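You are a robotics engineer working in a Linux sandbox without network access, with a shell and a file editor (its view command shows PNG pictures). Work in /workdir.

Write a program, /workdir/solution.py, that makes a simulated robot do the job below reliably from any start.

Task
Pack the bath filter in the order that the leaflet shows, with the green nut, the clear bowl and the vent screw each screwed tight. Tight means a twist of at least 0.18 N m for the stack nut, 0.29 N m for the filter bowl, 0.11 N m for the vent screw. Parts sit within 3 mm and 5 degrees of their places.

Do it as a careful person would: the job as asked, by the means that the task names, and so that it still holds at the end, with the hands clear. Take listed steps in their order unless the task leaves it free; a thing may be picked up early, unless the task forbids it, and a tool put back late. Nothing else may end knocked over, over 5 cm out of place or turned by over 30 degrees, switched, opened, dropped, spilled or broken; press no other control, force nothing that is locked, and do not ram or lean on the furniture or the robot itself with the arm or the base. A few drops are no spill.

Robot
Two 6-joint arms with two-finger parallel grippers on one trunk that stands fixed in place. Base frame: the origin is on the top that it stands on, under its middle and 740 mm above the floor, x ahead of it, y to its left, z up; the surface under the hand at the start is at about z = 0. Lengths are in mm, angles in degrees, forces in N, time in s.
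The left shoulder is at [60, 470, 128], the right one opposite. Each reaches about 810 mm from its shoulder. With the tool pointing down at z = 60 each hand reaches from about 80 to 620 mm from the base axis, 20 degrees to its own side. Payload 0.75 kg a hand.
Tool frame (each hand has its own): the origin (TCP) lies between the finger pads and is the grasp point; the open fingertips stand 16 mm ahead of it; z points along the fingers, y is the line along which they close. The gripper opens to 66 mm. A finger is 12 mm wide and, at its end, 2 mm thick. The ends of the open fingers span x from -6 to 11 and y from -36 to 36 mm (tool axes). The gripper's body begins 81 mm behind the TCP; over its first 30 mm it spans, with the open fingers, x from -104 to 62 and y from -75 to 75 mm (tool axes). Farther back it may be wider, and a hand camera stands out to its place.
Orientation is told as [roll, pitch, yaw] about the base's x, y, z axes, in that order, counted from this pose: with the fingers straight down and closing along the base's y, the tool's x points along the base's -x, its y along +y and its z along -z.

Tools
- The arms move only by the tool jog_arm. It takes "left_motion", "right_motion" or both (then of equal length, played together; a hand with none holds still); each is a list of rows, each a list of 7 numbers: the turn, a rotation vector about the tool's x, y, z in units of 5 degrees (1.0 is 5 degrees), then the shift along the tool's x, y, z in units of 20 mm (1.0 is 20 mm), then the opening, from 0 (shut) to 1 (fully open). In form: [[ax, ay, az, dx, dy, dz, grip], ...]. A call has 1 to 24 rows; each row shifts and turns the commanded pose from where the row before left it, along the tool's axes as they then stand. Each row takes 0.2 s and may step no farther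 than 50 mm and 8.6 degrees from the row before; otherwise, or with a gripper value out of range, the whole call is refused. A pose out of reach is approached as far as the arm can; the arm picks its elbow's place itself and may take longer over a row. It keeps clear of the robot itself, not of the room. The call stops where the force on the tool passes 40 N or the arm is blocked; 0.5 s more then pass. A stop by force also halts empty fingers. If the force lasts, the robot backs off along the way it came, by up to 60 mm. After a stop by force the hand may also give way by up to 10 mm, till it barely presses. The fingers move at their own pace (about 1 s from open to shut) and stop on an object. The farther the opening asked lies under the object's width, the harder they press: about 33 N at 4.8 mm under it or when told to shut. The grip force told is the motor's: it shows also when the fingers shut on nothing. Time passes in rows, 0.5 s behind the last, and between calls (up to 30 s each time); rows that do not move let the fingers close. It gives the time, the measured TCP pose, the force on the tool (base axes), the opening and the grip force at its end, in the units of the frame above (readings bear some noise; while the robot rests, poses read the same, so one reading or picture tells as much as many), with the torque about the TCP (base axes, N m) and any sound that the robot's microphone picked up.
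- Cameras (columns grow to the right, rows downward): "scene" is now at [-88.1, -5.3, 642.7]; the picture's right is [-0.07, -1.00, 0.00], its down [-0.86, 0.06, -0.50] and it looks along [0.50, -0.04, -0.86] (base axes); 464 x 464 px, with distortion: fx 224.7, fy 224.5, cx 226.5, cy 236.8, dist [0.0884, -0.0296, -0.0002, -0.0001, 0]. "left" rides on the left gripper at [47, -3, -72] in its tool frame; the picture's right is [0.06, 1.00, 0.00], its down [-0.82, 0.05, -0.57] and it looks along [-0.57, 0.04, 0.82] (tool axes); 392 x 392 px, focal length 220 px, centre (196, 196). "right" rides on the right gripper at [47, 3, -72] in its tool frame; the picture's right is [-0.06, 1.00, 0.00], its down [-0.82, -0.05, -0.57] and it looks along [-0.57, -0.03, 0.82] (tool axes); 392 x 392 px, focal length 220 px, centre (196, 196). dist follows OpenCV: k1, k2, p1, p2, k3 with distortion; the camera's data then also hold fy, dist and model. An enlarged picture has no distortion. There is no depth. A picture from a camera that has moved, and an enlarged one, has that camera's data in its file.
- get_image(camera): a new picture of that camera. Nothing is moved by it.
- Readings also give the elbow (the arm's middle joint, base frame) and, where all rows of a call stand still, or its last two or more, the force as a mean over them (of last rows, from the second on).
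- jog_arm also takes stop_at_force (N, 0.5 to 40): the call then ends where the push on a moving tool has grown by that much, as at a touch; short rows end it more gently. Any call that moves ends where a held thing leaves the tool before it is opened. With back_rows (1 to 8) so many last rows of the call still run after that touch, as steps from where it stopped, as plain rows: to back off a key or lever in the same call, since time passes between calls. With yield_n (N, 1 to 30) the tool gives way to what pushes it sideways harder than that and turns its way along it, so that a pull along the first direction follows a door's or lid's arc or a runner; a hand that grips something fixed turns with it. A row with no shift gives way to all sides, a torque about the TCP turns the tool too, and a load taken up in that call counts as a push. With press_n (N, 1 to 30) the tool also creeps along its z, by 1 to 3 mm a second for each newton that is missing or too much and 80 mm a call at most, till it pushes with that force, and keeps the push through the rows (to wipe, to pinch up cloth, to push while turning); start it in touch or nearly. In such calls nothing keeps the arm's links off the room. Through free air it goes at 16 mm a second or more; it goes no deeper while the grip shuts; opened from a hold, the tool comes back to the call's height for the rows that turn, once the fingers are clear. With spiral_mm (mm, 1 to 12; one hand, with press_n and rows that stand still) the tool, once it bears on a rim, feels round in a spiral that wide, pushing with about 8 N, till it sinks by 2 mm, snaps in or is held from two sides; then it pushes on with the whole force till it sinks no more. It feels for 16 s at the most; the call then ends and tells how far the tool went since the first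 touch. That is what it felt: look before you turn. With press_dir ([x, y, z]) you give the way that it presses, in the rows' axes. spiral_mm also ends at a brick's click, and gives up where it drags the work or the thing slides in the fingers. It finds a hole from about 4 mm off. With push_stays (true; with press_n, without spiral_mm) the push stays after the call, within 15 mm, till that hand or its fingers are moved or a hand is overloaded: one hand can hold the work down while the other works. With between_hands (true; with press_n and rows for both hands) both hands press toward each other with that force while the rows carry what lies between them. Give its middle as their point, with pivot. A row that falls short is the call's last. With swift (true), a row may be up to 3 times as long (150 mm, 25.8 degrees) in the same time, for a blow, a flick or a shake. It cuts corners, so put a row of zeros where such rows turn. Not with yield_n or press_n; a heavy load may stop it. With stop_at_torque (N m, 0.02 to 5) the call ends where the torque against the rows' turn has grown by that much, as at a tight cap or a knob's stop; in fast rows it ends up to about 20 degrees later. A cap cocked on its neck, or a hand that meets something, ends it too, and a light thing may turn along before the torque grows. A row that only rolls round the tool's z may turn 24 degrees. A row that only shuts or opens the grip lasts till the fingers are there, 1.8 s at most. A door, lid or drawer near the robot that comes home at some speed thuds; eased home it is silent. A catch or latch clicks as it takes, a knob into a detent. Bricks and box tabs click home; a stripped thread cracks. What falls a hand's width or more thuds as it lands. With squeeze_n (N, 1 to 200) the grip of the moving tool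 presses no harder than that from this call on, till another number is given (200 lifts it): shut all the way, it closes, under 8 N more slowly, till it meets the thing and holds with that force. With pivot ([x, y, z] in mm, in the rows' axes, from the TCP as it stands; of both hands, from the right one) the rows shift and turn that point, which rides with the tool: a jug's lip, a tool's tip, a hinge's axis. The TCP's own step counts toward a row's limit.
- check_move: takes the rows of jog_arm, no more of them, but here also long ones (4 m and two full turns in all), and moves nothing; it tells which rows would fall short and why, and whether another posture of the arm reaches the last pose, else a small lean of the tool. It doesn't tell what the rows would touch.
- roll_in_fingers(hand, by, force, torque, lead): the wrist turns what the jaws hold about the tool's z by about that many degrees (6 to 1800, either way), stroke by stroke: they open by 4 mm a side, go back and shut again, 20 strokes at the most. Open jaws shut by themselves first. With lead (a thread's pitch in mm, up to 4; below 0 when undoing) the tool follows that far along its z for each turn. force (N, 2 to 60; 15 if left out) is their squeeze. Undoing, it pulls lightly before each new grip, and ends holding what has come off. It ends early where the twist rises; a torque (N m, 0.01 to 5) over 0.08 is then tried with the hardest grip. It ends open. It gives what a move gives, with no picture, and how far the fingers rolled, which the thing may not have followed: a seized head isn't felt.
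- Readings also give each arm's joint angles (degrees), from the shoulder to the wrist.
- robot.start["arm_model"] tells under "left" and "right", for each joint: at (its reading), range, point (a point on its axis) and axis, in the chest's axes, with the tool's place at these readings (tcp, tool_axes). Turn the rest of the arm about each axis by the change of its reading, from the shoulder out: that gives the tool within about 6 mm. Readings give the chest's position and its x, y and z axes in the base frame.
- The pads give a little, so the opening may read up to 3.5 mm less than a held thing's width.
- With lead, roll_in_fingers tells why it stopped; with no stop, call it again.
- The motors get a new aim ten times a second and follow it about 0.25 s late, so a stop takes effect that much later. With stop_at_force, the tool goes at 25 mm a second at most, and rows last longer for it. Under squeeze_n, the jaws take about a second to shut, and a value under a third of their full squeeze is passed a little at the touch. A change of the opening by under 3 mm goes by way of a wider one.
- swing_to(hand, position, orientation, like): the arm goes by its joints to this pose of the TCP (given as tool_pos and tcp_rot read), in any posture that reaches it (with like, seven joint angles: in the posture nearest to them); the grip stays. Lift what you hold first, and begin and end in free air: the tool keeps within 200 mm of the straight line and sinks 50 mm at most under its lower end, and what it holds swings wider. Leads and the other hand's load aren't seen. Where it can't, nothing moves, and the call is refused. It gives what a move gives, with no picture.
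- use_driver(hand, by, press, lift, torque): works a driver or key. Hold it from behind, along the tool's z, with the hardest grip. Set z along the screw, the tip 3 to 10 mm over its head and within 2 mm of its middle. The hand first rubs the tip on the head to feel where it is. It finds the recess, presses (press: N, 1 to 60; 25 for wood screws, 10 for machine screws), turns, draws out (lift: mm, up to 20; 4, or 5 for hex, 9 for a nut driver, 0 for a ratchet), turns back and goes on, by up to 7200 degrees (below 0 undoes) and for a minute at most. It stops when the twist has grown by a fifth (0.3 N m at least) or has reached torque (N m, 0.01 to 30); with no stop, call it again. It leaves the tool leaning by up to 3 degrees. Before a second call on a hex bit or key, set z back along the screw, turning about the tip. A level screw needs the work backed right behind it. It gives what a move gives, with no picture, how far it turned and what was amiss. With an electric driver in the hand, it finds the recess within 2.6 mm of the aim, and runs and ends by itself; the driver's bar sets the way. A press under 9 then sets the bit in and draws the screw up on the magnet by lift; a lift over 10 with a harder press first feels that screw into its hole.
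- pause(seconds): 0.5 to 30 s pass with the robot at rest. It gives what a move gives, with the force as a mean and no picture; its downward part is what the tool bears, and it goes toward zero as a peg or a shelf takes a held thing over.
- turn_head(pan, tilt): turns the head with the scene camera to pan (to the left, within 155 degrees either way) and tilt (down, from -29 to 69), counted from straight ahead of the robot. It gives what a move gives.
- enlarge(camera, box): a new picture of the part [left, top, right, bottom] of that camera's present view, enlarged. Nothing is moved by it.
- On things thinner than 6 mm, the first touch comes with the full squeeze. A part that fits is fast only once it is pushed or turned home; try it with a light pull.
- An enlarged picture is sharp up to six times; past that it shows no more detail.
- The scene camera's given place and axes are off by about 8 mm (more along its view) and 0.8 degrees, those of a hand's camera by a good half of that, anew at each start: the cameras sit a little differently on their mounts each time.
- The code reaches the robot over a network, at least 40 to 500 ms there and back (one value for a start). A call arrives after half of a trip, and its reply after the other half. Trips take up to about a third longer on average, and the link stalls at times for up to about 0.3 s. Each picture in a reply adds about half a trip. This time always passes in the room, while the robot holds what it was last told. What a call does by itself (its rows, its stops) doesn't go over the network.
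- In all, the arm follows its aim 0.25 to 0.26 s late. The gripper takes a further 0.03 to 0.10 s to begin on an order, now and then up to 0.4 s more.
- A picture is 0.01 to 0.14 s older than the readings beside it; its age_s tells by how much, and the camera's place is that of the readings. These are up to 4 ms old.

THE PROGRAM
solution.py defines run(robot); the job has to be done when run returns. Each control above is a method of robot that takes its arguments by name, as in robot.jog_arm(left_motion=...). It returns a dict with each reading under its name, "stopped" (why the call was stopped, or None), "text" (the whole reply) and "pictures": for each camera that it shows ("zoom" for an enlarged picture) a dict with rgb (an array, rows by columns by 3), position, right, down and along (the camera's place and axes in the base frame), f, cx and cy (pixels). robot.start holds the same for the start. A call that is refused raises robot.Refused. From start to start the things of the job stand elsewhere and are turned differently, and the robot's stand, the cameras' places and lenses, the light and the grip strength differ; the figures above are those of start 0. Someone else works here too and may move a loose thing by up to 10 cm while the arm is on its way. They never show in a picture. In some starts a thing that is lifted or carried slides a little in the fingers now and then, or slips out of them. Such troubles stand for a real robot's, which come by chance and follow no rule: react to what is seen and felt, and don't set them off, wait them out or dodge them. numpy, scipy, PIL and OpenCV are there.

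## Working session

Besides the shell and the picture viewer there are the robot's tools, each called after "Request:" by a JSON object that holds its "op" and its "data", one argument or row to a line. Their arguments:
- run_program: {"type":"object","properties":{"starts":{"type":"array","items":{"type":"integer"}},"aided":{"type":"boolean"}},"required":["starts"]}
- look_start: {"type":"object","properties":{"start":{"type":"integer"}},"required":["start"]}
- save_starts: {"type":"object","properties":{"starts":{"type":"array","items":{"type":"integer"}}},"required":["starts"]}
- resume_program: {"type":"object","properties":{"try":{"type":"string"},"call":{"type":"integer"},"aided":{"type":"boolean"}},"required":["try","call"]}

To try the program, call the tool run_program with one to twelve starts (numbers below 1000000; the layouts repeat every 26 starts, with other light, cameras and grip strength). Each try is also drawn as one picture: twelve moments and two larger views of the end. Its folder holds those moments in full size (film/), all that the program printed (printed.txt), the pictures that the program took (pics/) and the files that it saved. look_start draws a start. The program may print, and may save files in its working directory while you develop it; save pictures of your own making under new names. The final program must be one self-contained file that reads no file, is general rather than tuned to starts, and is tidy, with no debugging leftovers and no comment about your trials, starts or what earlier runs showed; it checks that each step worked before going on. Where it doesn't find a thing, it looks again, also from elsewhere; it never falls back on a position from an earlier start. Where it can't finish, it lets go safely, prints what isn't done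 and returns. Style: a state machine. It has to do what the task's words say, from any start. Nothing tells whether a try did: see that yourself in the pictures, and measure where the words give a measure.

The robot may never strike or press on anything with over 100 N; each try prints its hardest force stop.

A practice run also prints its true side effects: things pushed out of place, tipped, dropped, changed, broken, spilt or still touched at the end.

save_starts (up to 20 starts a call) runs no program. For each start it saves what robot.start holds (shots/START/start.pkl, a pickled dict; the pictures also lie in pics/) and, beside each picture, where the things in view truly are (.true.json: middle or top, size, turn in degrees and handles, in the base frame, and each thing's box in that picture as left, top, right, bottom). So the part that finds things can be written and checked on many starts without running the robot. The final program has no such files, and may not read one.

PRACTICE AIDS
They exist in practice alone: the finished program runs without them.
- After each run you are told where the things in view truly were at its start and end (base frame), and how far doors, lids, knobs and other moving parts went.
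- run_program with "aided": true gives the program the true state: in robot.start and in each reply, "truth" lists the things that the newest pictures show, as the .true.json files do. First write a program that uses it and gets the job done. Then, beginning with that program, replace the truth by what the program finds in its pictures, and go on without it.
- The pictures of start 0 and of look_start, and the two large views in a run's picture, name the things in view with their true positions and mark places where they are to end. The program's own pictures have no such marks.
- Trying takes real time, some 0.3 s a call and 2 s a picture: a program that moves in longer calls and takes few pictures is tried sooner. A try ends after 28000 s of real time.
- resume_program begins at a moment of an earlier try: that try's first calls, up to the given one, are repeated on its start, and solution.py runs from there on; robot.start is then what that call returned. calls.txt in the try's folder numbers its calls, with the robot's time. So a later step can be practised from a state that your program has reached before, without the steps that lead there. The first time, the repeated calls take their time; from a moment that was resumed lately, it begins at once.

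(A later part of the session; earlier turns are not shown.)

```bash
cd /workdir && sed -n 1,380p src/b_vision.py
```

```text
# ---------------------------------------------------------------------------- the parts


@dataclass(frozen=True)
class Shape:
    """A round part. `low` and `high` are the heights of its body as it stands loose, on a stem if it has one."""
    radius: float
    low: float
    high: float
    bore: float
    count: int = 1
    stem: float = 0.0
    tumbles: tuple = ()  # the other tilts at which it can rest

    @property
    def half(self):
        return (self.high - self.low) / 2

    @property
    def middle(self):
        return (self.high + self.low) / 2

    @property
    def sole(self):
        """How far its lowest point lies under its middle."""
        return self.middle if self.stem else self.half


SHAPES = {
    "seal ring": Shape(28.8, 12, 15.6, 24.2),
    "grid disc": Shape(21, 0, 8, 4.5, 5),
    "felt pad": Shape(21, 0, 8, 4.5, 3),
    "carbon pad": Shape(21, 0, 8, 4.5, 2),
    "press disc": Shape(21, 0, 8, 4.5),
    "stack nut": Shape(13.7, 4, 14, 4.2, stem=7.5, tumbles=(90, 180)),
    "vent screw": Shape(11.9, 7, 21, 0, stem=3.7, tumbles=(38, 90, 180)),
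}
BOWL = Shape(28.8, 0, 130, 3.7)
BOWL_FOOT, BOWL_SHOULDER, TUBE_RADIUS, NIPPLE_RADIUS = 16.8, 122.0, 27.7, 9.0
ALL_SHAPES = {**SHAPES, "filter bowl": BOWL, "nipple": Shape(NIPPLE_RADIUS, BOWL_SHOULDER, BOWL.high, BOWL.bore)}


def sections(kind):
    """A part as a pile of cylinders: radius, and lower and upper end counted from its middle."""
    if kind == "filter bowl":
        ends = np.array([0, BOWL_FOOT, BOWL_SHOULDER, BOWL.high]) - BOWL.middle
        return list(zip((BOWL.radius, TUBE_RADIUS, NIPPLE_RADIUS), ends, ends[1:]))
    shape = ALL_SHAPES[kind]
    return [(shape.stem, -shape.sole, -shape.half)] * (shape.stem > 0) + [(shape.radius, -shape.half, shape.half)]


def resting_height(kind, tilt):
    """How high a part's middle is when it touches the bench at this tilt."""
    c, s = np.cos(np.radians(tilt)), np.sin(np.radians(tilt))
    return max(radius * s - end * c for radius, *ends in sections(kind) for end in ends)


# The head: its box, the threaded boss on it and the rod, with their heights over the bench.
BOX_HALF, BOX_TOP = 44.6, 28.4
BOSS_RADIUS, BOSS_TOP = 22.0, 43.6
ROD_RADIUS, ROD_END_RADIUS, ROD_COLLAR, ROD_TOP = 3.87, 3.2, 131.0, 148.6

# The part of the bench on which the things of the job may lie.
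BENCH_X = (-10.0, 620.0)
BENCH_Y = (-560.0, 320.0)
ROBOT_FEET = ((np.zeros(2), 45.0), (SHOULDER["left"][:2], 100.0), (SHOULDER["right"][:2], 100.0))

# ---------------------------------------------------------------------------- pictures

# A finger's outline in the tool frame: x, y beyond the pad, z.
FINGER = np.array([[x, y, z] for z, xs, ys in ((16.5, (-2, 8.5), (0, 2)), (-20, (-9, 15), (0, 21)), (-55, (-28, 33), (0, 26)))
                   for x in xs for y in ys], float)


def solid(cylinders, centre=np.zeros(3), axes=np.eye(3), margin=1.0):
    """A screen: a test of which points lie in this pile of cylinders."""
    def contains(points):
        local = (points - centre) @ axes
        r, z = norm(local[..., :2]), local[..., 2]
        return np.any([(r < radius + margin) & (z > low - margin) & (z < high + margin) for radius, low, high in cylinders], axis=0)
    return contains


def fingers(p, axes, opening, margin=1.0):
    """A screen: a test of which points lie in the fingers of a hand."""
    def contains(points):
        x, y, z = np.moveaxis((points - p) @ axes, -1, 0)
        low, high, thick = (np.interp(z, (-55, -20, 16.5), bound) for bound in ((-28, -10, -4), (33, 16, 9), (26, 21, 2)))
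        beyond = np.abs(y) - opening / 2
        return (z < 16.5 + margin) & (x > low - margin) & (x < high + margin) & (beyond > -margin) & (beyond < thick + margin)
    return contains


def hidden(points, eye, screens):
    steps = np.r_[0.5:20:1.2, 20:70:3.0]
    sightlines = points[:, None] + steps[:, None] * unit(eye - points)[:, None]
    return np.any([np.zeros(len(points), bool)] + [screen(sightlines).any(1) for screen in screens], axis=0)


class View:
    """One picture, with colours relative to the bench's, and the camera that took it."""

    def __init__(self, picture, camera, arm=None):
        self.camera = camera
        self.rgb = np.array(picture["rgb"], np.uint8)
        self.size = self.rgb.shape[0]
        self.focal = np.array([picture["f"], picture.get("fy", picture["f"])])
        self.centre = np.array([picture["cx"], picture["cy"]])
        self.dist = picture.get("dist")
        self.told = (np.array(picture["position"], float),
                     np.array([picture[k] for k in ("right", "down", "along")], float).T)
        self.eye, self.axes = self.told
        self.joints = arm and arm.joints_of_camera(*self.told)
        self.last_read, self.opening = (arm.q, arm.opening) if arm else (None, None)
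        self.tool = None
        self.bench = self.colour = None
        self.cues = {}
        self.masks = {}
        self.screens = []

    def local(self, points):
        return (points - self.eye) @ self.axes

    def project(self, points):
        c = self.local(points)
        xy = c[..., :2] / np.maximum(c[..., 2:], 1e-3)
        if self.dist is not None:
            r2 = np.minimum((xy ** 2).sum(-1, keepdims=True), 3.0)
            xy = xy * (1 + self.dist[0] * r2 + self.dist[1] * r2 ** 2)
        return xy * self.focal + self.centre

    def pixels_per_mm(self, point):
        return self.focal[0] / max(self.local(point)[2], 1.0)

    def inside(self, uv, margin=2):
        u, v = uv[..., 0], uv[..., 1]
        return (np.minimum(u, v) > margin) & (np.maximum(u, v) < self.size - margin)

    @staticmethod
    def sample(image, uv):
        uv = (np.clip(uv, -10, 5000) - 0.5).astype(np.float32)
        flat = uv if uv.ndim == 3 else uv.reshape(1, -1, 2)
        out = cv2.remap(image, flat[..., 0], flat[..., 1], cv2.INTER_LINEAR, borderMode=cv2.BORDER_REPLICATE)
        return out.reshape(uv.shape[:-1] + image.shape[2:]).astype(np.float32, copy=False)

    def shows(self, points, margin=2.0):
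        """Which points lie in the picture, and `margin` mm clear of this camera's own fingers."""
        uv = self.project(points)
        shown = self.inside(uv) & (self.local(points)[..., 2] > 20)
        if self.tool is None:
            return shown
        p, axes = self.tool
        key = tuple(np.round(self.local(p) / 0.3))
        if key not in self.masks:
            free = np.ones((self.size, self.size), np.uint8)
            for side in (-1, 1):
                corners = p + ((FINGER + [0, self.opening / 2, 0]) * [1, side, 1]) @ axes.T
                cv2.fillConvexPoly(free, cv2.convexHull(np.clip(self.project(corners), -3e4, 3e4).astype(np.int32)), 0)
            self.masks = {key: np.minimum(cv2.distanceTransform(free, cv2.DIST_L2, 3) / self.pixels_per_mm(p), 99)}
        return shown & (self.sample(self.masks[key], uv) > margin)

    def unscreened(self, points):
        """Which points lie in the picture with none of its screens before them."""
        return self.inside(self.project(points)) & ~hidden(points, self.eye, self.screens)

    def bench_colour(self):
        """The bench's colour in this picture, or None where too little of it shows."""
        grid = np.stack(np.meshgrid(np.arange(80, 500, 5.0), np.arange(-400, 250, 5.0), [0.0]), -1).reshape(-1, 3)
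        uv = self.project(grid)
        values = self.sample(self.rgb, uv[self.inside(uv)]) if self.inside(uv).sum() > 300 else np.zeros((0, 3))
        values = values[(values.mean(1) > 65) & (np.ptp(values, axis=1) < 0.22 * values.mean(1))]
        return np.median(values, axis=0) if len(values) > 250 else None

    def bench_colour_in(self, zoom):
        """The bench's colour in an enlarged part of this picture, which is exposed anew."""
        pixels = np.stack(np.meshgrid(*[np.linspace(10, zoom.size - 10, 30)] * 2), -1)
        rays = np.dstack([(pixels - zoom.centre) / zoom.focal, np.ones((30, 30))])
        here = self.sample(self.rgb, self.project(zoom.eye + 100 * rays @ zoom.axes.T))
        return self.bench * np.median((zoom.sample(zoom.rgb, pixels) + 1) / (here + 1), axis=(0, 1))

    def balance(self, bench):
        self.bench = bench
        self.colour = cv2.GaussianBlur(self.rgb.astype(np.float32), (0, 0), 0.7) / bench.astype(np.float32)
        self.cues = {}

    def cue(self, kind):
        """How much each pixel has the colour of that kind of part: about 1 on it, 0 on the bench."""
        if kind not in self.cues:
            r, g, b = np.moveaxis(self.colour, 2, 0)
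            light = (r + g + b) / 3
            scale = light + 0.15
            rules = {
                "grid disc": lambda: (b - r) / scale / 0.62,
                "felt pad": lambda: (np.minimum(np.minimum(r, g), b) - 1) / 0.33,
                "carbon pad": lambda: (1 - np.maximum(np.maximum(r, g), b) - 2 * np.maximum(b - r - 0.12, 0)) / 0.6,
                "press disc": lambda: (g - b - 0.3 * np.abs(r - 1.3 * g)) / scale / 0.65,
                "stack nut": lambda: (g - np.maximum(r, b)) / scale / 0.32,
                "vent screw": lambda: (r - g - 1.5 * np.abs(g - b)) / scale / 0.8,
                "seal ring": lambda: (r - g - np.abs(g - b)) / scale / 0.27,
                "head": lambda: cv2.GaussianBlur((b - g) / scale * (np.abs(b - r) < 0.2) * (light > 0.5), (0, 0), 1.0) / 0.055,
                "dark": lambda: -2 * np.log(light + 0.05) - 0.8,
            }
            self.cues = {kind: np.clip(rules.get(kind, rules["dark"])(), -1.5, 1.5).astype(np.float32)}
        return self.cues[kind]

    def shades(self):
        """Brightness and hue in three channels, for edges that have no known colour."""
        if "shades" not in self.cues:
            r, g, b = np.moveaxis(np.log(self.colour + 0.2), 2, 0)
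            self.cues["shades"] = np.dstack([2 * (r + g + b) / 3, 4 * (r - b), 3 * (r + b - 2 * g)])
        return self.cues["shades"]


@dataclass
class Outline:
    """Points of a model's edges, the edges' directions, and the way from the thing outward."""
    points: np.ndarray
    along: np.ndarray
    outward: np.ndarray

    def __add__(self, other):
        return Outline(*(np.vstack(pair) for pair in zip(self.fields(), other.fields())))

    def __getitem__(self, chosen):
        return Outline(*(values[chosen] for values in self.fields()))

    def fields(self):
        return self.points, self.along, self.outward


def circle(radius, z, count=48):
    a = (np.arange(count) + 0.5) * 2 * np.pi / count
    out = np.stack([np.cos(a), np.sin(a), 0 * a], -1)
    return Outline(radius * out + [0, 0, z], np.cross(UP, out), out)


def facing(outline, eye):
    return ((eye - outline.points) * outline.outward).sum(1) > 0


def flanks(radius, low, high, eye, count=8):
    """The two lines along which an upright cylinder on the z axis ends, as seen from `eye`."""
    spread = np.degrees(np.arccos(min(radius / max(norm(eye[:2]), 1e-6), 1.0)))
    out = np.repeat([about_z(bearing(eye) + side * spread)[:, 0] for side in (-1, 1)], count, axis=0)
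    heights = np.tile(np.linspace(low, high, count), 2)
    return Outline(radius * out + heights[:, None] * UP, np.tile(UP, (2 * count, 1)), out)


def box_edges(z):
    steps = np.linspace(-36, 36, 10)
    sides = np.repeat([about_z(a) for a in (0, 90, 180, 270)], len(steps), axis=0)
    along, out = sides[:, :, 1], sides[:, :, 0]
    return Outline(BOX_HALF * out + np.tile(steps, 4)[:, None] * along + z * UP, along, out)


def silhouette(top, bottom, eye):
    near = facing(top, eye)
    return top[~near] + bottom[near]


def brow(top, eye):
    """The upper edge of a shaded wall that faces the eye."""
    return Outline(top.points, top.along, np.tile(UP, (len(top.points), 1)))[facing(top, eye)]


def bowl_outline(eye):
    sole = circle(BOWL.radius, -BOWL.half, 64)
    nipple = silhouette(circle(NIPPLE_RADIUS, BOWL.half, 24), circle(NIPPLE_RADIUS, BOWL_SHOULDER - BOWL.half, 24), eye)
    return nipple + sole[facing(sole, eye)] + brow(circle(BOWL.radius, BOWL_FOOT - BOWL.half, 64), eye)


def rod_outline(eye):
    edges = box_edges(BOX_TOP) + circle(BOSS_RADIUS, BOSS_TOP, 32) + circle(ROD_END_RADIUS, ROD_TOP, 16)
    return edges[~facing(edges, eye)] + flanks(ROD_RADIUS, 50, ROD_COLLAR - 1, eye, 16) \
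        + flanks(ROD_RADIUS, ROD_COLLAR + 1, ROD_TOP - 2, eye, 12)


def part_outline(kind, eye):
    """The edges at which a thing's colour ends, in its own frame, as seen from `eye`."""
    if kind == "head":
        return box_edges(BOX_TOP)
    if kind == "filter bowl":
        return bowl_outline(eye)
    shape = SHAPES[kind]
    top, bottom = (circle(shape.radius, side * np.copysign(shape.half, eye[2])) for side in (1, -1))
    if kind == "felt pad":
        return top
    near = facing(top, eye)
    outline = silhouette(top, bottom, eye)
    if shape.half > 5 and norm(eye[:2]) > 0.35 * eye[2]:
        outline += flanks(shape.radius, -0.6 * shape.half, 0.6 * shape.half, eye, 4)
    if kind == "seal ring":
        bore = circle(shape.bore, shape.half)[near] + circle(shape.bore, -shape.half)[~near]
        outline += Outline(bore.points, bore.along, -bore.outward)
    return outline


def contour(kind, eye):
    """The edges at which a part that lies on its side ends against the bench, in its own frame."""
    pile = sections(kind)
    edges = circle(0, 0)[:0]
    for radius, low, high in pile:
        edges += circle(radius, low, int(3 * radius)) + circle(radius, high, int(3 * radius)) + flanks(radius, low + 1, high - 1, eye, 5)
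    ray = unit(edges.points - eye)
    across = unit(np.cross(edges.along, ray) + 1e-9)
    one, other = (hidden(edges.points + 15 * ray + side * across, eye, [solid(pile, margin=0)]) for side in (0.8, -0.8))
    return Outline(edges.points, edges.along, np.where(one[:, None], -across, across))[one != other]


def rims(kind, eye):
    """All edges that a close picture shows of a thing, in its own frame."""
    if kind == "rod":
        return rod_outline(eye)
    shape = ALL_SHAPES[kind]
    pile = sections(kind)
    outline = circle(shape.bore, shape.half, 20 if shape.bore < 10 else 48)[:None if shape.bore else 0]
    if kind == "seal ring":
        under = circle(shape.bore, -shape.half)
        outline += under[~facing(under, eye)]
    if kind == "stack nut":
        outline += circle(shape.bore, -shape.sole, 20)
    for radius, low, high in pile:
        ends = circle(radius, low, int(16 + 1.5 * radius)) + circle(radius, high, int(16 + 1.5 * radius))
        front = ends.outward @ unit(at_height(eye, 0))
        if radius != TUBE_RADIUS:
            outline += ends[(front if kind == "filter bowl" and radius == BOWL.radius else np.abs(front)) > 0.2]
        if norm(eye[:2]) > max(0.35 * abs(eye[2]), 2 * radius) and high - low > 3.7:
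            outline += flanks(radius, low + 1, high - 1, eye, int(np.clip(high - low, 5, 16)))
    if kind == "seal ring":
        return outline[(outline.points[:, 2] > 0) | facing(outline, eye) | (norm(outline.points[:, :2]) < shape.bore + 1)]
    return outline[~hidden(outline.points, eye, [solid(pile[::2] if kind == "filter bowl" else pile, margin=-0.3)])]


def trace(view, image, points, along, outward, reach):
    """Looks across each projected edge for the place where `image` falls, or its channels change, most steeply.

    Gives the places found, the directions looked in, and the height of the step there.
    """
    uv = view.project(points)
    tangent = view.project(points + 0.05 * along) - uv
    normal = unit(tangent[:, ::-1] * [1, -1] + 1e-12)
    normal *= np.where(((view.project(points + 0.05 * outward) - uv) * normal).sum(1) < 0, -1, 1)[:, None]
    step = 0.5
    offsets = step * np.arange(-np.ceil(reach / step) - 4, np.ceil(reach / step) + 5)
    profile = view.sample(image, uv[:, None] + offsets[None, :, None] * normal[:, None])
    blur = max(1.5, 0.25 * reach)
    slope = -ndimage.gaussian_filter1d(profile, blur, axis=1, order=1, mode="nearest")
    slope = slope if image.ndim == 2 else norm(slope)
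    favoured = slope * np.exp(-0.4 * (offsets / reach) ** 2)
    rows, best = np.arange(len(uv)), favoured[:, 3:-3].argmax(1) + 3
    before, peak, after = (slope[rows, best + k] for k in (-1, 0, 1))
    shift = np.clip(0.5 * (before - after) / np.minimum(before - 2 * peak + after, -1e-6), -1, 1)
    return uv + (offsets[best] + step * shift)[:, None] * normal, normal, peak * 2.5 * np.hypot(blur, 2.0)


def solve(residual, x, prior, scale, rounds=4):
    """A few robust Gauss-Newton steps; `prior` gives each unknown's spread about zero."""
    for _ in range(rounds):
        r = residual(x)
        jacobian = np.stack([(residual(x + 0.01 * e) - r) / 0.01 for e in np.eye(len(x))], 1)
        weight = 1 / (1 + (r / scale) ** 2) / scale ** 2
        normal = jacobian.T @ (weight[:, None] * jacobian) + np.diag(1 / prior ** 2)
        x = x - np.linalg.solve(normal, jacobian.T @ (weight * r) + x / prior ** 2)
    return x


@dataclass
class Fit:
    """A thing's place and axes as found in pictures, with the share of its outline seen and matched."""
    kind: str
    centre: np.ndarray
    axes: np.ndarray
    visible: float
    support: float

    @property
    def tilt(self):
        return angle_between(self.axes[:, 2], UP)
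```

```bash
cd /workdir && sed -n 380,664p src/b_vision.py; cat t40.py; cat lib.py
```

```text
        return angle_between(self.axes[:, 2], UP)


def fit_outline(views, kind, centre, axes=np.eye(3), reach=4.0, spread=(8.0, 8.0, 8.0), tilt=0.0, yaw=0.0, by_colour=True):
    """Moves a thing's outline onto the edges in the pictures, starting `reach` mm off at most.

    `spread`, `tilt` and `yaw` tell how far it may be from the given place and axes.
    It goes by the edge of the thing's own colour, or else by all its rims.
    """
    prior = np.r_[spread, tilt, tilt, yaw]
    free = np.eye(6)[prior > 0]
    x = np.zeros(len(free))
    model = rims if not by_colour else part_outline if abs(axes[2, 2]) > 0.9 else contour

    def pose(x):
        full = x @ free
        return centre + full[:3], turn(full[3:]) @ axes

    def misfit(x):
        origin, frame = pose(x)
        return np.concatenate([((view.project(origin + points @ frame.T) - found) * normal).sum(1) / span
                               for view, points, found, normal, span in edges])

    for stage in (1, 2 / 3, 1 / 3, 0):
        origin, frame = pose(x)
        edges, total, seen = [], 0, 0
        for view in views:
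            outline = model(kind, (view.eye - origin) @ frame)
            total += len(outline.points)
            outline = outline[(view.shows if by_colour else view.unscreened)(origin + outline.points @ frame.T)]
            if len(outline.points) < 10:
                continue
            seen += len(outline.points)
            ppm = view.pixels_per_mm(origin + outline.points.mean(0) @ frame.T)
            fine = max(1.3, 0.3 * ppm)
            span = fine * max(reach * ppm / fine, 1) ** stage
            found, normal, height = trace(view, view.cue(kind) if by_colour else view.shades(), origin + outline.points @ frame.T,
                                          outline.along @ frame.T, outline.outward @ frame.T, span)
            strong = height > (0.22 if by_colour else 0.08)
            edges.append((view, outline.points[strong], found[strong], normal[strong], span))
        if sum(len(edge[1]) for edge in edges) < 8:
            return None
        x = solve(misfit, x, prior[prior > 0], 0.35, 3)
    return Fit(kind, *pose(x), seen / total, (np.abs(misfit(x)) < 0.6).sum() / seen)


def fit_lying(view, kind, centre, tilts):
    """Finds a part near `centre` in the attitude, of those with these tilts, that fits the picture best.

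    A part that lies upside down shows all the rims of an upright one, and fainter ones besides; hence its handicap.
    """
    options, handicap = [], {0: 0.05, 180: 0.22}
    for tilt in tilts:
        start, yaw = on_level(view.eye, centre, resting_height(kind, tilt)), 6.0 if tilt % 180 else 0.0
        for toward in range(0, 360, 15) if yaw else [0]:
            fit = fit_outline([view], kind, start, about_z(toward) @ about_y(tilt), spread=(6, 6, 3), yaw=yaw)
            close = fit and fit_outline([view], kind, fit.centre, fit.axes, 1.5, (1, 1, 1), by_colour=False)
            if close:
                match = rim_match(view, kind, close.centre, fit.axes, np.zeros((1, 3)))[0]
                options.append((fit.support + close.support + 2 * match + handicap.get(tilt, 0), fit))
    return max(options, key=lambda option: option[0], default=(0, None))[1]


def rim_match(view, kind, centre, axes, shifts):
    """How strong the edges are under a thing's rims, at each of these shifts."""
    outline = rims(kind, (view.eye - centre) @ axes)
    outline = outline[view.unscreened(centre + outline.points @ axes.T)]
    if len(outline.points) < 10:
        return np.zeros(len(shifts))
    points = centre + outline.points @ axes.T
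    across = 0.7 * unit(np.cross(outline.along @ axes.T, points - view.eye) + 1e-9)
    one, other = (view.sample(view.shades(), view.project(points + side * across + shifts[:, None])) for side in (-1, 1))
    return np.sqrt(np.minimum(norm(one - other), 0.5)).mean(1)


def shift_grid(*spans):
    """All sums of multiples of the given directions; a span is a direction, its reach and its step."""
    steps = np.meshgrid(*[np.arange(-reach, reach + step / 2, step) for _, reach, step in spans])
    return np.stack(steps, -1).reshape(-1, len(spans)) @ np.array([direction for direction, _, _ in spans])


def slid_bowl(side, p, pinch, centre, axes):
    """Roughly where the bowl hangs, after any slide along its length and any swing about the pinch at `p`."""
    slides = shift_grid((np.cross(pinch, UP), 6, 1), (UP, 30, 1)) - 18 * UP
    options = []
    for swing in range(-27, 28, 3):
        swung = turn(swing * pinch)
        middle, shifts = p + swung @ (centre - p), slides @ swung.T
        match = rim_match(side, "filter bowl", middle, swung @ axes, shifts) - 0.0005 * norm(slides) - 0.002 * abs(swing)
        options.append((match.max(), middle + shifts[match.argmax()], swung @ axes))
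    return max(options, key=lambda option: option[0])[1:]


def fit_held(own, side, kind, centre, axes, most_swing):
    """How a part lies between the fingers, which it may have slid and swung in.

    The holding hand's own picture gives the line on which it lies, the one from the side its place along that line.
    """
    pinch = own.tool[1][:, 1]
    if kind == "filter bowl":
        centre, axes = slid_bowl(side, own.tool[0], pinch, centre, axes)
    ray = unit(centre - own.eye)
    shifts = shift_grid((pinch, 1.5, 0.75), (np.cross(ray, pinch), 9.6, 0.8), (ray, 4, 4))
    steps = shift_grid((np.array([1.0, 0]), 8, 0.5), (np.array([0, 1.0]), 3.5, 0.5))
    options = []
    for swing in np.linspace(-most_swing, most_swing, 15):
        frame = turn(swing * pinch) @ axes
        match = rim_match(own, kind, centre, frame, shifts) - 0.002 * norm(shifts)
        fit = fit_outline([own], kind, centre + shifts[match.argmax()], frame, 1.5, (2.0, 2.0, 2.0), by_colour=False)
        if fit:
            ray = unit(fit.centre - own.eye)
            beside = rim_match(side, kind, fit.centre, frame, steps @ [ray, UP]) - 0.002 * norm(steps)
            deeper, higher = steps[beside.argmax()]
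            options.append((match.max() + beside.max() - 0.002 * abs(swing), fit.centre + deeper * ray, frame, higher))
    if not options:
        return None
    _, centre, axes, higher = max(options, key=lambda option: option[0])
    side.eye = side.eye - higher * UP
    return fit_outline([own, side], kind, centre, axes, 1.2, (3.0, 3.0, 3.0), 4.0, by_colour=False)


def camera_error(view, kind, centre, axes, reach):
    """How far a camera truly lies beside and over its reckoned place, to judge by a fixed thing in its picture."""
    ray = unit(view.axes @ np.r_[(view.size / 2 - view.centre) / view.focal, 1])
    across = unit(np.cross(ray, UP))
    shifts = shift_grid((across, reach, 0.5), (UP, reach, 0.5))
    match = rim_match(view, kind, centre, axes, shifts) * (1 - 0.1 * (norm(shifts) / reach) ** 2)
    fit = fit_outline([view], kind, centre + shifts[match.argmax()], axes, 1.0, (1.0, 1.0, 1.0), by_colour=False)
    if fit is None or fit.support < 0.4:
        return None
    error = centre - fit.centre
    return error - ray * (error[:2] @ ray[:2]) / (ray[:2] @ ray[:2])


def fit_on_filter(views, kind, centre, highest):
    """Finds a part that sits on the filter at its place, or up to `highest` over it; the ring may hang askew."""
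    ring = kind == "seal ring"
    shifts = np.arange(-3, highest, 0.5)[:, None] * UP
    options = []
    for axes in [np.eye(3)] + ring * [about_z(toward) @ about_y(tilt) for toward in range(0, 360, 15) for tilt in (13, 19)]:
        start = centre + 10 * at_height(axes[:, 2], 0)
        match = sum(rim_match(view, kind, start, axes, shifts) for view in views)
        options.append((match.max(), start + shifts[match.argmax()], axes))
    _, start, axes = max(options, key=lambda option: option[0])
    return fit_outline(views, kind, start, axes, 1.5, (0.7, 0.7, 2.0), 6.0 * ring, by_colour=False)


def disc_on_top(view, centre):
    """The kind of disc whose colour shows where the top of a disc with this middle would be."""
    face = centre + np.vstack([circle(radius, SHAPES["felt pad"].half, 24).points for radius in (8, 13, 18)])
    pixels = view.project(face[view.shows(face)])
    if len(pixels) < 12:
        return None
    coloured = ("grid disc", "carbon pad", "press disc")
    return next((kind for kind in coloured if np.median(view.sample(view.cue(kind), pixels)) > 0.5), "felt pad")


def wall_colour(view, fit):
    """How much the wall of a found part has that part's colour."""
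    wall = circle(SHAPES[fit.kind].radius, 0)
    points = fit.centre + wall[facing(wall, view.eye - fit.centre)].points
    return view.sample(view.cue(fit.kind), view.project(points)).mean()


class Plan:
    """A picture laid on the level plane at height z, cut to what it shows of the bench."""

    CELL = 2.5

    def __init__(self, view, z, around=None, within=None):
        bounds = (BENCH_X, BENCH_Y) if around is None else [(c - within - 40, c + within + 40) for c in around[:2]]
        xs, ys = (np.arange(*b, self.CELL) for b in bounds)
        grid = np.stack(np.meshgrid(xs, ys, [z], indexing="ij"), -1)[:, :, 0].astype(np.float32)
        uv = view.project(grid)
        rays = grid - view.eye
        valid = view.shows(grid, 3.0) & (-rays[..., 2] > 0.3 * norm(rays)) & (rays @ view.axes[:, 2] < view.focal[0] / 0.42)
        left, top, width, height = cv2.boundingRect(valid.astype(np.uint8))
        self.cut = np.s_[top:top + max(height, 1), left:left + max(width, 1)]
        self.view, self.points, self.uv, self.valid = view, grid, uv[self.cut], valid[self.cut].astype(np.float32)
        self.shares = {}

    def lay(self, image):
        return self.view.sample(image, self.uv)

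    def mean(self, laid, inner, outer):
        """The mean over a ring about each point, and the share of that ring which the picture shows."""
        reach = int(outer / self.CELL)
        distance = self.CELL * np.hypot(*np.mgrid[-reach:reach + 1, -reach:reach + 1])
        kernel = ((distance >= inner) & (distance < outer)).astype(np.float32)
        kernel /= kernel.sum()
        if (inner, outer) not in self.shares:
            self.shares[inner, outer] = cv2.filter2D(self.valid, -1, kernel, borderType=cv2.BORDER_CONSTANT)
        share = self.shares[inner, outer]
        total = cv2.filter2D(laid * self.valid, -1, kernel, borderType=cv2.BORDER_CONSTANT)
        return total / np.maximum(share, 0.05), share


def peaks(points, score, floor, most):
    """The best local maxima that lie off the robot's own feet."""
    tops = (score > floor) & (score == cv2.dilate(score, np.ones((13, 13), np.uint8)))
    for centre, radius in ROBOT_FEET:
        tops &= norm(points[..., :2] - centre) > radius
    return points[tops][np.argsort(-score[tops])[:most]].astype(float)


def find_parts(view, kinds=SHAPES, around=None, within=None):
    """The loose parts that a picture shows lying on the bench."""
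    plan = Plan(view, 8.0, around, within)
    found = []
    for kind in kinds:
        shape = SHAPES[kind]
        cue = np.clip(plan.lay(view.cue(kind)), -0.3, 1.1)
        body, share = plan.mean(cue, shape.bore if kind == "seal ring" else 0, shape.radius - 0.5)
        rim, _ = plan.mean(cue, shape.radius + 3, shape.radius + 10)
        score = np.where((share > 0.55) & (body > 0.38), body - np.maximum(rim, -0.1), 0)
        for peak in peaks(plan.points[plan.cut], score, 0.28, shape.count + 5):
            guess = at_height(on_level(view.eye, peak, shape.high if kind == "felt pad" else shape.middle), shape.middle)
            loose = 0.06 * norm(guess - view.eye)
            fit = fit_outline([view], kind, guess, spread=(loose,) * 3)
            if fit and fit.visible > 0.55 and fit.support > 0.6 and norm(fit.centre - guess) < 2 * loose:
                found.append(fit)
    return found


def spot_contrast(views, kind, z, radius, rim):
    """How much a spot at height z stands out from its rim in that cue, over all pictures, all over the bench."""
    total = weight = None
    for view in views:
        plan = Plan(view, z)
        if total is None:
            total, weight = np.zeros((2,) + plan.points.shape[:2], np.float32)
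        cue = np.clip(plan.lay(view.cue(kind)), -0.7, 1.0)
        body, share = plan.mean(cue, 0, radius)
        total[plan.cut] += (share > 0.7) * (body - np.maximum(plan.mean(cue, *rim)[0], -0.7 if kind == "dark" else 0))
        weight[plan.cut] += share > 0.7
    return plan.points, total / (weight + 0.3)


def edge_match(views, kind, centre, axes, within):
    """Tries the outline at every level shift up to `within`; gives the best match and its place."""
    steps = np.arange(-within, within + 1, 2.0)
    shifts = np.stack(np.meshgrid(steps, steps, [0.0]), -1).reshape(-1, 1, 3)
    total, count = 0.0, 10.0
    for view in views:
        outline = part_outline(kind, (view.eye - centre) @ axes)
        points, out = centre + outline.points @ axes.T + shifts, 1.6 * outline.outward @ axes.T
        inner, outer = (view.sample(view.cue(kind), view.project(points + side * out)) for side in (-1, 1))
        shown = view.shows(points)
        total, count = total + (np.clip(inner - outer, -0.2, 0.5) * shown).sum(1), count + shown.sum(1)
    best = np.argmax(total / count)
    return (total / count)[best], centre + shifts[best, 0], axes


def best_fits(views, kind, spots, within, most, yaws=(0,)):
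    """The thing as fitted at those of the spots where its outline matches best, each with its match and its pictures."""
    matches = []
    for spot in spots:
        showing = sorted((v for v in views if v.shows(spot[None], -1)[0]), key=lambda v: -v.pixels_per_mm(spot))[:6]
        matches += [(*edge_match(showing, kind, spot, about_z(yaw), within), showing) for yaw in yaws if showing]
    for match, centre, axes, showing in sorted(matches, key=lambda m: -m[0])[:most]:
        fit = fit_outline(showing, kind, centre, axes, spread=(4.0, 4.0, 2.0), yaw=5.0 * (len(yaws) > 1))
        if fit:
            yield fit, match, showing


def find_head(views):
    spots = peaks(*spot_contrast(views, "head", BOX_TOP, 43, (68, 85)), 0.15, 3)
    fits = best_fits(views, "head", [at_height(spot, 0) for spot in spots], 22, 1, range(-40, 41, 8))
    return next((fit for fit, match, _ in fits if match > 0.2 and fit.support > 0.3), None)


def find_bowl(views):
    """Tries the clear bowl under every dark spot that may be its nipple."""
    spots = peaks(*spot_contrast(views, "dark", BOWL.high - 3, NIPPLE_RADIUS, (12, 22)), 0.15, 150)
    best = 0.98, None
    for fit, _, showing in best_fits(views, "filter bowl", [at_height(spot, BOWL.middle) for spot in spots], 6, 6):
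        close = fit_outline(showing, fit.kind, fit.centre, reach=1.5, spread=(1, 1, 1), by_colour=False)
        if close and fit.support + close.support > best[0]:
            best = fit.support + close.support, fit
    return best[1]


def on_level(eye, point, z):
    """Where the ray from the eye through the point meets the level z."""
    return eye + (point - eye) * (z - eye[2]) / (point[2] - eye[2])
from lib import *
import re
for run in sorted(os.listdir('runs')):
    if run[:3] not in('047','045','044','048') or not os.path.exists(f'runs/{run}/log.txt'): continue
    L=open(f'runs/{run}/log.txt').read().split('\n')
    for i,l in enumerate(L):
        if '== inspect 0' in l:
            ks=[int(re.search(r'\[v(\d+)\]',x).group(1)) for x in L[i+1:i+3]]
            job=U(open(f'runs/{run}/s{int(l.split()[0]):04d}_inspect.pkl','rb')).load()[0]
            vs=[getview(run,k)[0] for k in ks];p,axes=vs[0].tool
            for v in vs: v.screens=[fingers(p,axes,vs[0].opening),solid([(BOSS_RADIUS-2,0,BOSS_TOP-2)],job.world.head.centre)]
            seat=job.on_axis(job.step.seat);f=fit_on_filter(vs,'seal ring',seat,18)
            print(run,f.centre-seat,'%.1f %.0f %.2f %.2f'%(f.tilt,bearing(f.axes[:,2]),f.support,wall_colour(vs[1],f)),L[i+3][12:])
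import sys,time,pickle,glob,os
os.environ['OMP_NUM_THREADS']='1';os.environ['OPENBLAS_NUM_THREADS']='1'
exec(compile(''.join(open(f).read() for f in sorted(glob.glob('/workdir/src/[a-z]_*.py'))),'/workdir/solution.py','exec'))
from PIL import Image
np.set_printoptions(suppress=True,linewidth=180,precision=2)
STARTS=[0,1,2,3,4,5,7,8,9,10,11,12]
class FakeRobot:
    def __init__(s,start): s.start=start
def getlog(s):
    L=pickle.load(open(sorted(glob.glob(f'/workdir/runs/01[3-5]_start{s}/log.pkl'))[0],'rb'))
    arms={h:Arm(FakeRobot(L['start']),h) for h in HANDS}
    models={'scene':SceneModel(),**{h:a.model for h,a in arms.items()}};last={}
    def mk(c,P,own=True):
        v=View(P,c,arms.get(c));models[c].place(v)
        if own:
            col=v.bench_colour();v.balance(col if col is not None else last[c].bench);last[c]=v
        else: v.balance(last[c].bench_colour_in(v))
        return v
    S=mk('scene',L['scene'])
    views=[mk(c,P,c!='scene') for c,P in L['views']];near=[(mk(c,P),mk(c,Z,False)) for c,P,Z in L['near']]
    return L,models,S,views,near
def draw(v,lines,K=3,c=None,half=None,gain=1.2):
    im=cv2.resize(np.clip(v.rgb*gain,0,255).astype(np.uint8),None,fx=K,fy=K,interpolation=cv2.INTER_CUBIC)
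    for L in lines:
        for u in np.clip(v.project(np.array(L,float)),-99,999)*K-.5: cv2.circle(im,tuple(np.int32(u*16)),12,(255,0,0),-1,cv2.LINE_AA,4)
    if c is not None:
        half=np.array(half)*np.ones(2,int);u=np.clip(v.project(np.array(c,float))*K,half,v.size*K-half).astype(int);im=im[u[1]-half[1]:u[1]+half[1],u[0]-half[0]:u[0]+half[0]]
    return im
def tile(ims,cols,path='/workdir/v/a.png'):
    h=max(i.shape[0] for i in ims);w=max(i.shape[1] for i in ims);out=np.zeros((h*-(-len(ims)//cols),w*cols,3),np.uint8)
    for k,i in enumerate(ims): out[k//cols*h:k//cols*h+i.shape[0],k%cols*w:k%cols*w+i.shape[1]]=i
    Image.fromarray(out).save(path)
def getcal(s):
    L,models,S,views,near=getlog(s)
    for k,v in pickle.load(open(f'/workdir/v/cal{s}.pkl','rb')).items(): models[k].values=v
    for v in [S]+views+[x for n in near for x in n]: models[v.camera].place(v)
    return L,models,S,views,near
def getview(run,k):
    d,fits=pickle.load(open(f'/workdir/runs/{run}/v{k:03d}.pkl','rb'))
    v=View.__new__(View);v.__dict__.update(d);v.balance(v.bench)
    return v,[f and Fit(**f) for f in fits]
class _U(pickle.Unpickler):
    def persistent_load(s,k):
        if k=='robot': return None
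        return globals()[k[6:]]
U=_U
def getstate(run,name,n=None):
    fs=sorted(glob.glob(f'/workdir/runs/{run}/s*_{name}.pkl'))
    return [_U(open(f,'rb')).load() for f in fs]
def logged(run,tag):
    import re
    return [(int(l.split()[0]),int(re.search(r'\[v(\d+)\]',l).group(1))) for l in open(f'/workdir/runs/{run}/log.txt') if len(l.split())>2 and l.split()[2]==tag and '[v' in l]
def scatter(x,y,flag,title='',size=380):
    im=np.full((size,size,3),255,np.uint8);x=np.array(x,float);y=np.array(y,float)
    u=30+(x-x.min())/np.ptp(x)*(size-45);v=size-25-(y-y.min())/np.ptp(y)*(size-50)
    for a,b,f in zip(u,v,flag): cv2.circle(im,(int(a),int(b)),2,(220,0,0) if f else (0,160,0),-1)
    for t in np.linspace(0,1,5):
        cv2.putText(im,'%.3g'%(x.min()+t*np.ptp(x)),(int(15+t*(size-50)),size-5),0,.35,(0,0,0));cv2.putText(im,'%.3g'%(y.min()+t*np.ptp(y)),(0,int(size-25-t*(size-50))),0,.35,(0,0,0))
    cv2.putText(im,title,(60,14),0,.45,(0,0,200));return im
def measures(run):
    """(job, own, side, centre, axes) for each logged measure."""
    import re
    L=open(f'/workdir/runs/{run}/log.txt').read().split('\n');out=[]
    for i,l in enumerate(L):
        if '== align' in l and i+5<len(L):
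            ks=[int(re.search(r'\[v(\d+)\]',x).group(1)) for x in L[i+1:i+7] if ' rod [v' in x]
            if len(ks)<2: continue
            job=_U(open(f'/workdir/runs/{run}/s{int(l.split()[0]):04d}_align.pkl','rb')).load()[0]
            vs=[getview(run,k)[0] for k in ks[:2]]
            for v in vs:
                ax=v.axes;job.cameras.models[v.camera].place(v);v.axes=ax
            p,axes=vs[0].tool
            stack=[c for c in job.world.fitted if c[0]==21]
            for v in vs: v.screens=[fingers(p,axes,vs[0].opening),solid([(BOSS_RADIUS-2,0,BOSS_TOP-2),*stack[-1:]],job.world.head.centre)]
            out.append((job,vs[0],vs[1],p+axes@job.hold.seat,axes@job.hold.attitude.T,ks))
    return out
def rimpts(v,f):
    o=rims(f.kind,(v.eye-f.centre)@f.axes);P=f.centre+o.points@f.axes.T;return P[v.unscreened(P)]
def survey_views(run):
    """job after the survey, the whole scene picture, and the views of the (first) survey"""
    import json
    job=U(open(sorted(glob.glob(f'/workdir/runs/{run}/s*_choose.pkl'))[0],'rb')).load()[0]
    for a in job.arms.values():
        if len(a.camera_bias)==3: a.camera_bias=np.r_[a.camera_bias,0,0,0]
        a.opening=66.0
    fs=sorted(glob.glob(f'/workdir/runs/{run}/pics/*.json'),key=lambda f:int(os.path.basename(f).split('_')[0]))
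    fs=[f for f in fs if not os.path.basename(f).startswith('000')][:23]
    views=[];last={}
    for f in fs:
        P={**json.load(open(f)),'rgb':np.array(Image.open(f.replace('.json','.png')).convert('RGB'))}
        cam=f.split('_')[-1][:-5];zoom=cam=='zoom';cam='scene' if zoom else cam
        v=job.cameras.placed(P,cam)
        if zoom: v.balance(last[cam].bench_colour_in(v))
        else:
            col=v.bench_colour();v.balance(col if col is not None else last[cam].bench if cam in last else np.full(3,140.));last[cam]=v
        views.append(v)
    return job,views[0],views[1:]
```

```bash
cd /workdir && ls runs | tail -30; grep -n "== inspect 13" -A4 runs/053_start183/log.txt | head -40; cat devrun.py
```

```text
045_start138
047_start140
047_start141
047_start142
047_start143
047_start144
047_start145
047_start146
047_start149
047_start157
047_start164
047_start173
047_start174
048_start164
049_start164
050_start157
051_start157
052_start157
053_start175
053_start176
053_start177
053_start178
053_start179
053_start180
053_start181
053_start182
053_start183
053_start190
053_start199
053_start200
494: 642 1018.0 == inspect 13
495- 646    0.0 rod [v81]
496- 646    0.0 rod [v82]
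497- 646    0.0 placed ([-0.06  1.13 -0.33], 0.00, 0.49, 0.26)
498- 646    0.0 == screw 13
--
503: 659 1042.4 == inspect 13
504- 663    0.0 rod [v83]
505- 663    0.0 rod [v84]
506- 663    0.0 placed ([-0.39  0.94 -0.14], 0.00, 0.55, 0.23)
507- 664 1044.3 == lost 13


# ---- development harness
import pickle, os, traceback
np.set_printoptions(suppress=True, precision=2, linewidth=200)
class Counting:
    def __init__(s, robot): s._r = robot; s.n = 0; s.start = robot.start; s.Refused = robot.Refused; s.last = robot.start
    def __getattr__(s, k):
        f = getattr(s._r, k)
        def call(**kw):
            s.n += 1
            s.last = f(**kw)
            r = s.last
            with open('replies.txt', 'a') as fo:
                fo.write('%d %s %s %s\n' % (s.n, k, {a: (len(b) if 'motion' in a else b) for a, b in kw.items()}, ' '.join('%s=%s' % (a.replace('contact_', ''), r[a]) for a in r if a.split('_')[0] in HANDS and (a.split('_')[0] + '_motion' in kw or a.split('_')[0] == kw.get('hand')) and 'elbow' not in a)))
            if 'crack' in r.get('text','') or 'thud' in r.get('text','') or 'click' in r.get('text',''):
                with open('log.txt', 'a') as fo: fo.write('%4d SOUND %s\n' % (s.n, [l for l in r['text'].split('\n') if 'crack' in l or 'thud' in l or 'click' in l]))
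            odd = [l for l in r.get('text', '').split('\n') if k != 'check_move' and any(w in l for w in ('short', 'reach', 'body', 'slid', 'slip'))]
            if odd:
                with open('log.txt', 'a') as fo: fo.write('%4d ODD %s %s\n' % (s.n, k, odd))
            if r.get('stopped'):
                with open('log.txt', 'a') as fo: fo.write('%4d STOP %s %s\n' % (s.n, k, r['stopped']))
            return s.last
        return call
def _fmt(x):
    if isinstance(x, (float, np.floating)): return '%.2f' % x
    if isinstance(x, (tuple, list)): return '(' + ', '.join(map(_fmt, x)) + ')'
    return str(x)
def _log(self, *a, view=None, fit=None):
    tag = ''
    if view is not None:
        _log.k += 1; tag = ' [v%d]' % _log.k
        im = cv2.resize(np.clip(view.rgb, 0, 255).astype(np.uint8), None, fx=2, fy=2, interpolation=cv2.INTER_CUBIC)
        for f in (fit if isinstance(fit, list) else [fit]):
            if f:
                o = (rims if a[0] == 'rod' else part_outline)(f.kind, (view.eye - f.centre) @ f.axes); P = f.centre + o.points @ f.axes.T
                for u in np.clip(view.project(P[view.unscreened(P)]), -99, 999) * 2 - .5: cv2.circle(im, tuple(np.int32(u * 16)), 24, (0, 255, 255), -1, cv2.LINE_AA, 4)
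        cv2.putText(im, '%d %s' % (_log.k, a[0]), (5, 25), 0, 0.8, (255, 255, 0), 2)
        cv2.imwrite('v%03d.jpg' % _log.k, im[..., ::-1])
        d = dict(view.__dict__); d['rgb'] = view.rgb.astype(np.uint8); d['colour'] = None; d['cues'] = {}; d['masks'] = {}; d['screens'] = []
        pickle.dump((d, [f and dict(f.__dict__) for f in (fit if isinstance(fit, list) else [fit])]), open('v%03d.pkl' % _log.k, 'wb'))
    with open('log.txt', 'a') as f: f.write('%4d %6.1f ' % (self.robot.n, self.robot.last.get('clock', 0)) + ' '.join(map(_fmt, a)) + tag + '\n')
_log.k = 0
Job.log = _log
class _P(pickle.Pickler):
    def persistent_id(s, o):
        if isinstance(o, Counting): return 'robot'
        if isinstance(o, type) and o.__name__ in globals() and globals()[o.__name__] is o and o.__module__ == Job.__module__: return 'class:' + o.__name__
class _U(pickle.Unpickler):
    def persistent_load(s, k): return s.robot if k == 'robot' else globals()[k[6:]]
def run(robot):
    robot = Counting(robot)
    if RESUME:
        u = _U(open(RESUME, 'rb')); u.robot = robot
        job, name, robot.n = u.load()
        state = getattr(job, STATE or name)
    else:
        job = Job(robot); state = job.survey
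    while state:
        job.log('==', state.__name__, job.done)
        _P(open('s%04d_%s.pkl' % (robot.n, state.__name__), 'wb')).dump((job, state.__name__, robot.n))
        try: state = state()
        except Exception:
            job.log(traceback.format_exc()); print(traceback.format_exc()[-600:]); break
    import resource
    print('ended at step', job.done, 'peak MB', resource.getrusage(0).ru_maxrss // 1024, 'cpu', int(resource.getrusage(0).ru_utime))
RESUME = STATE = None
```

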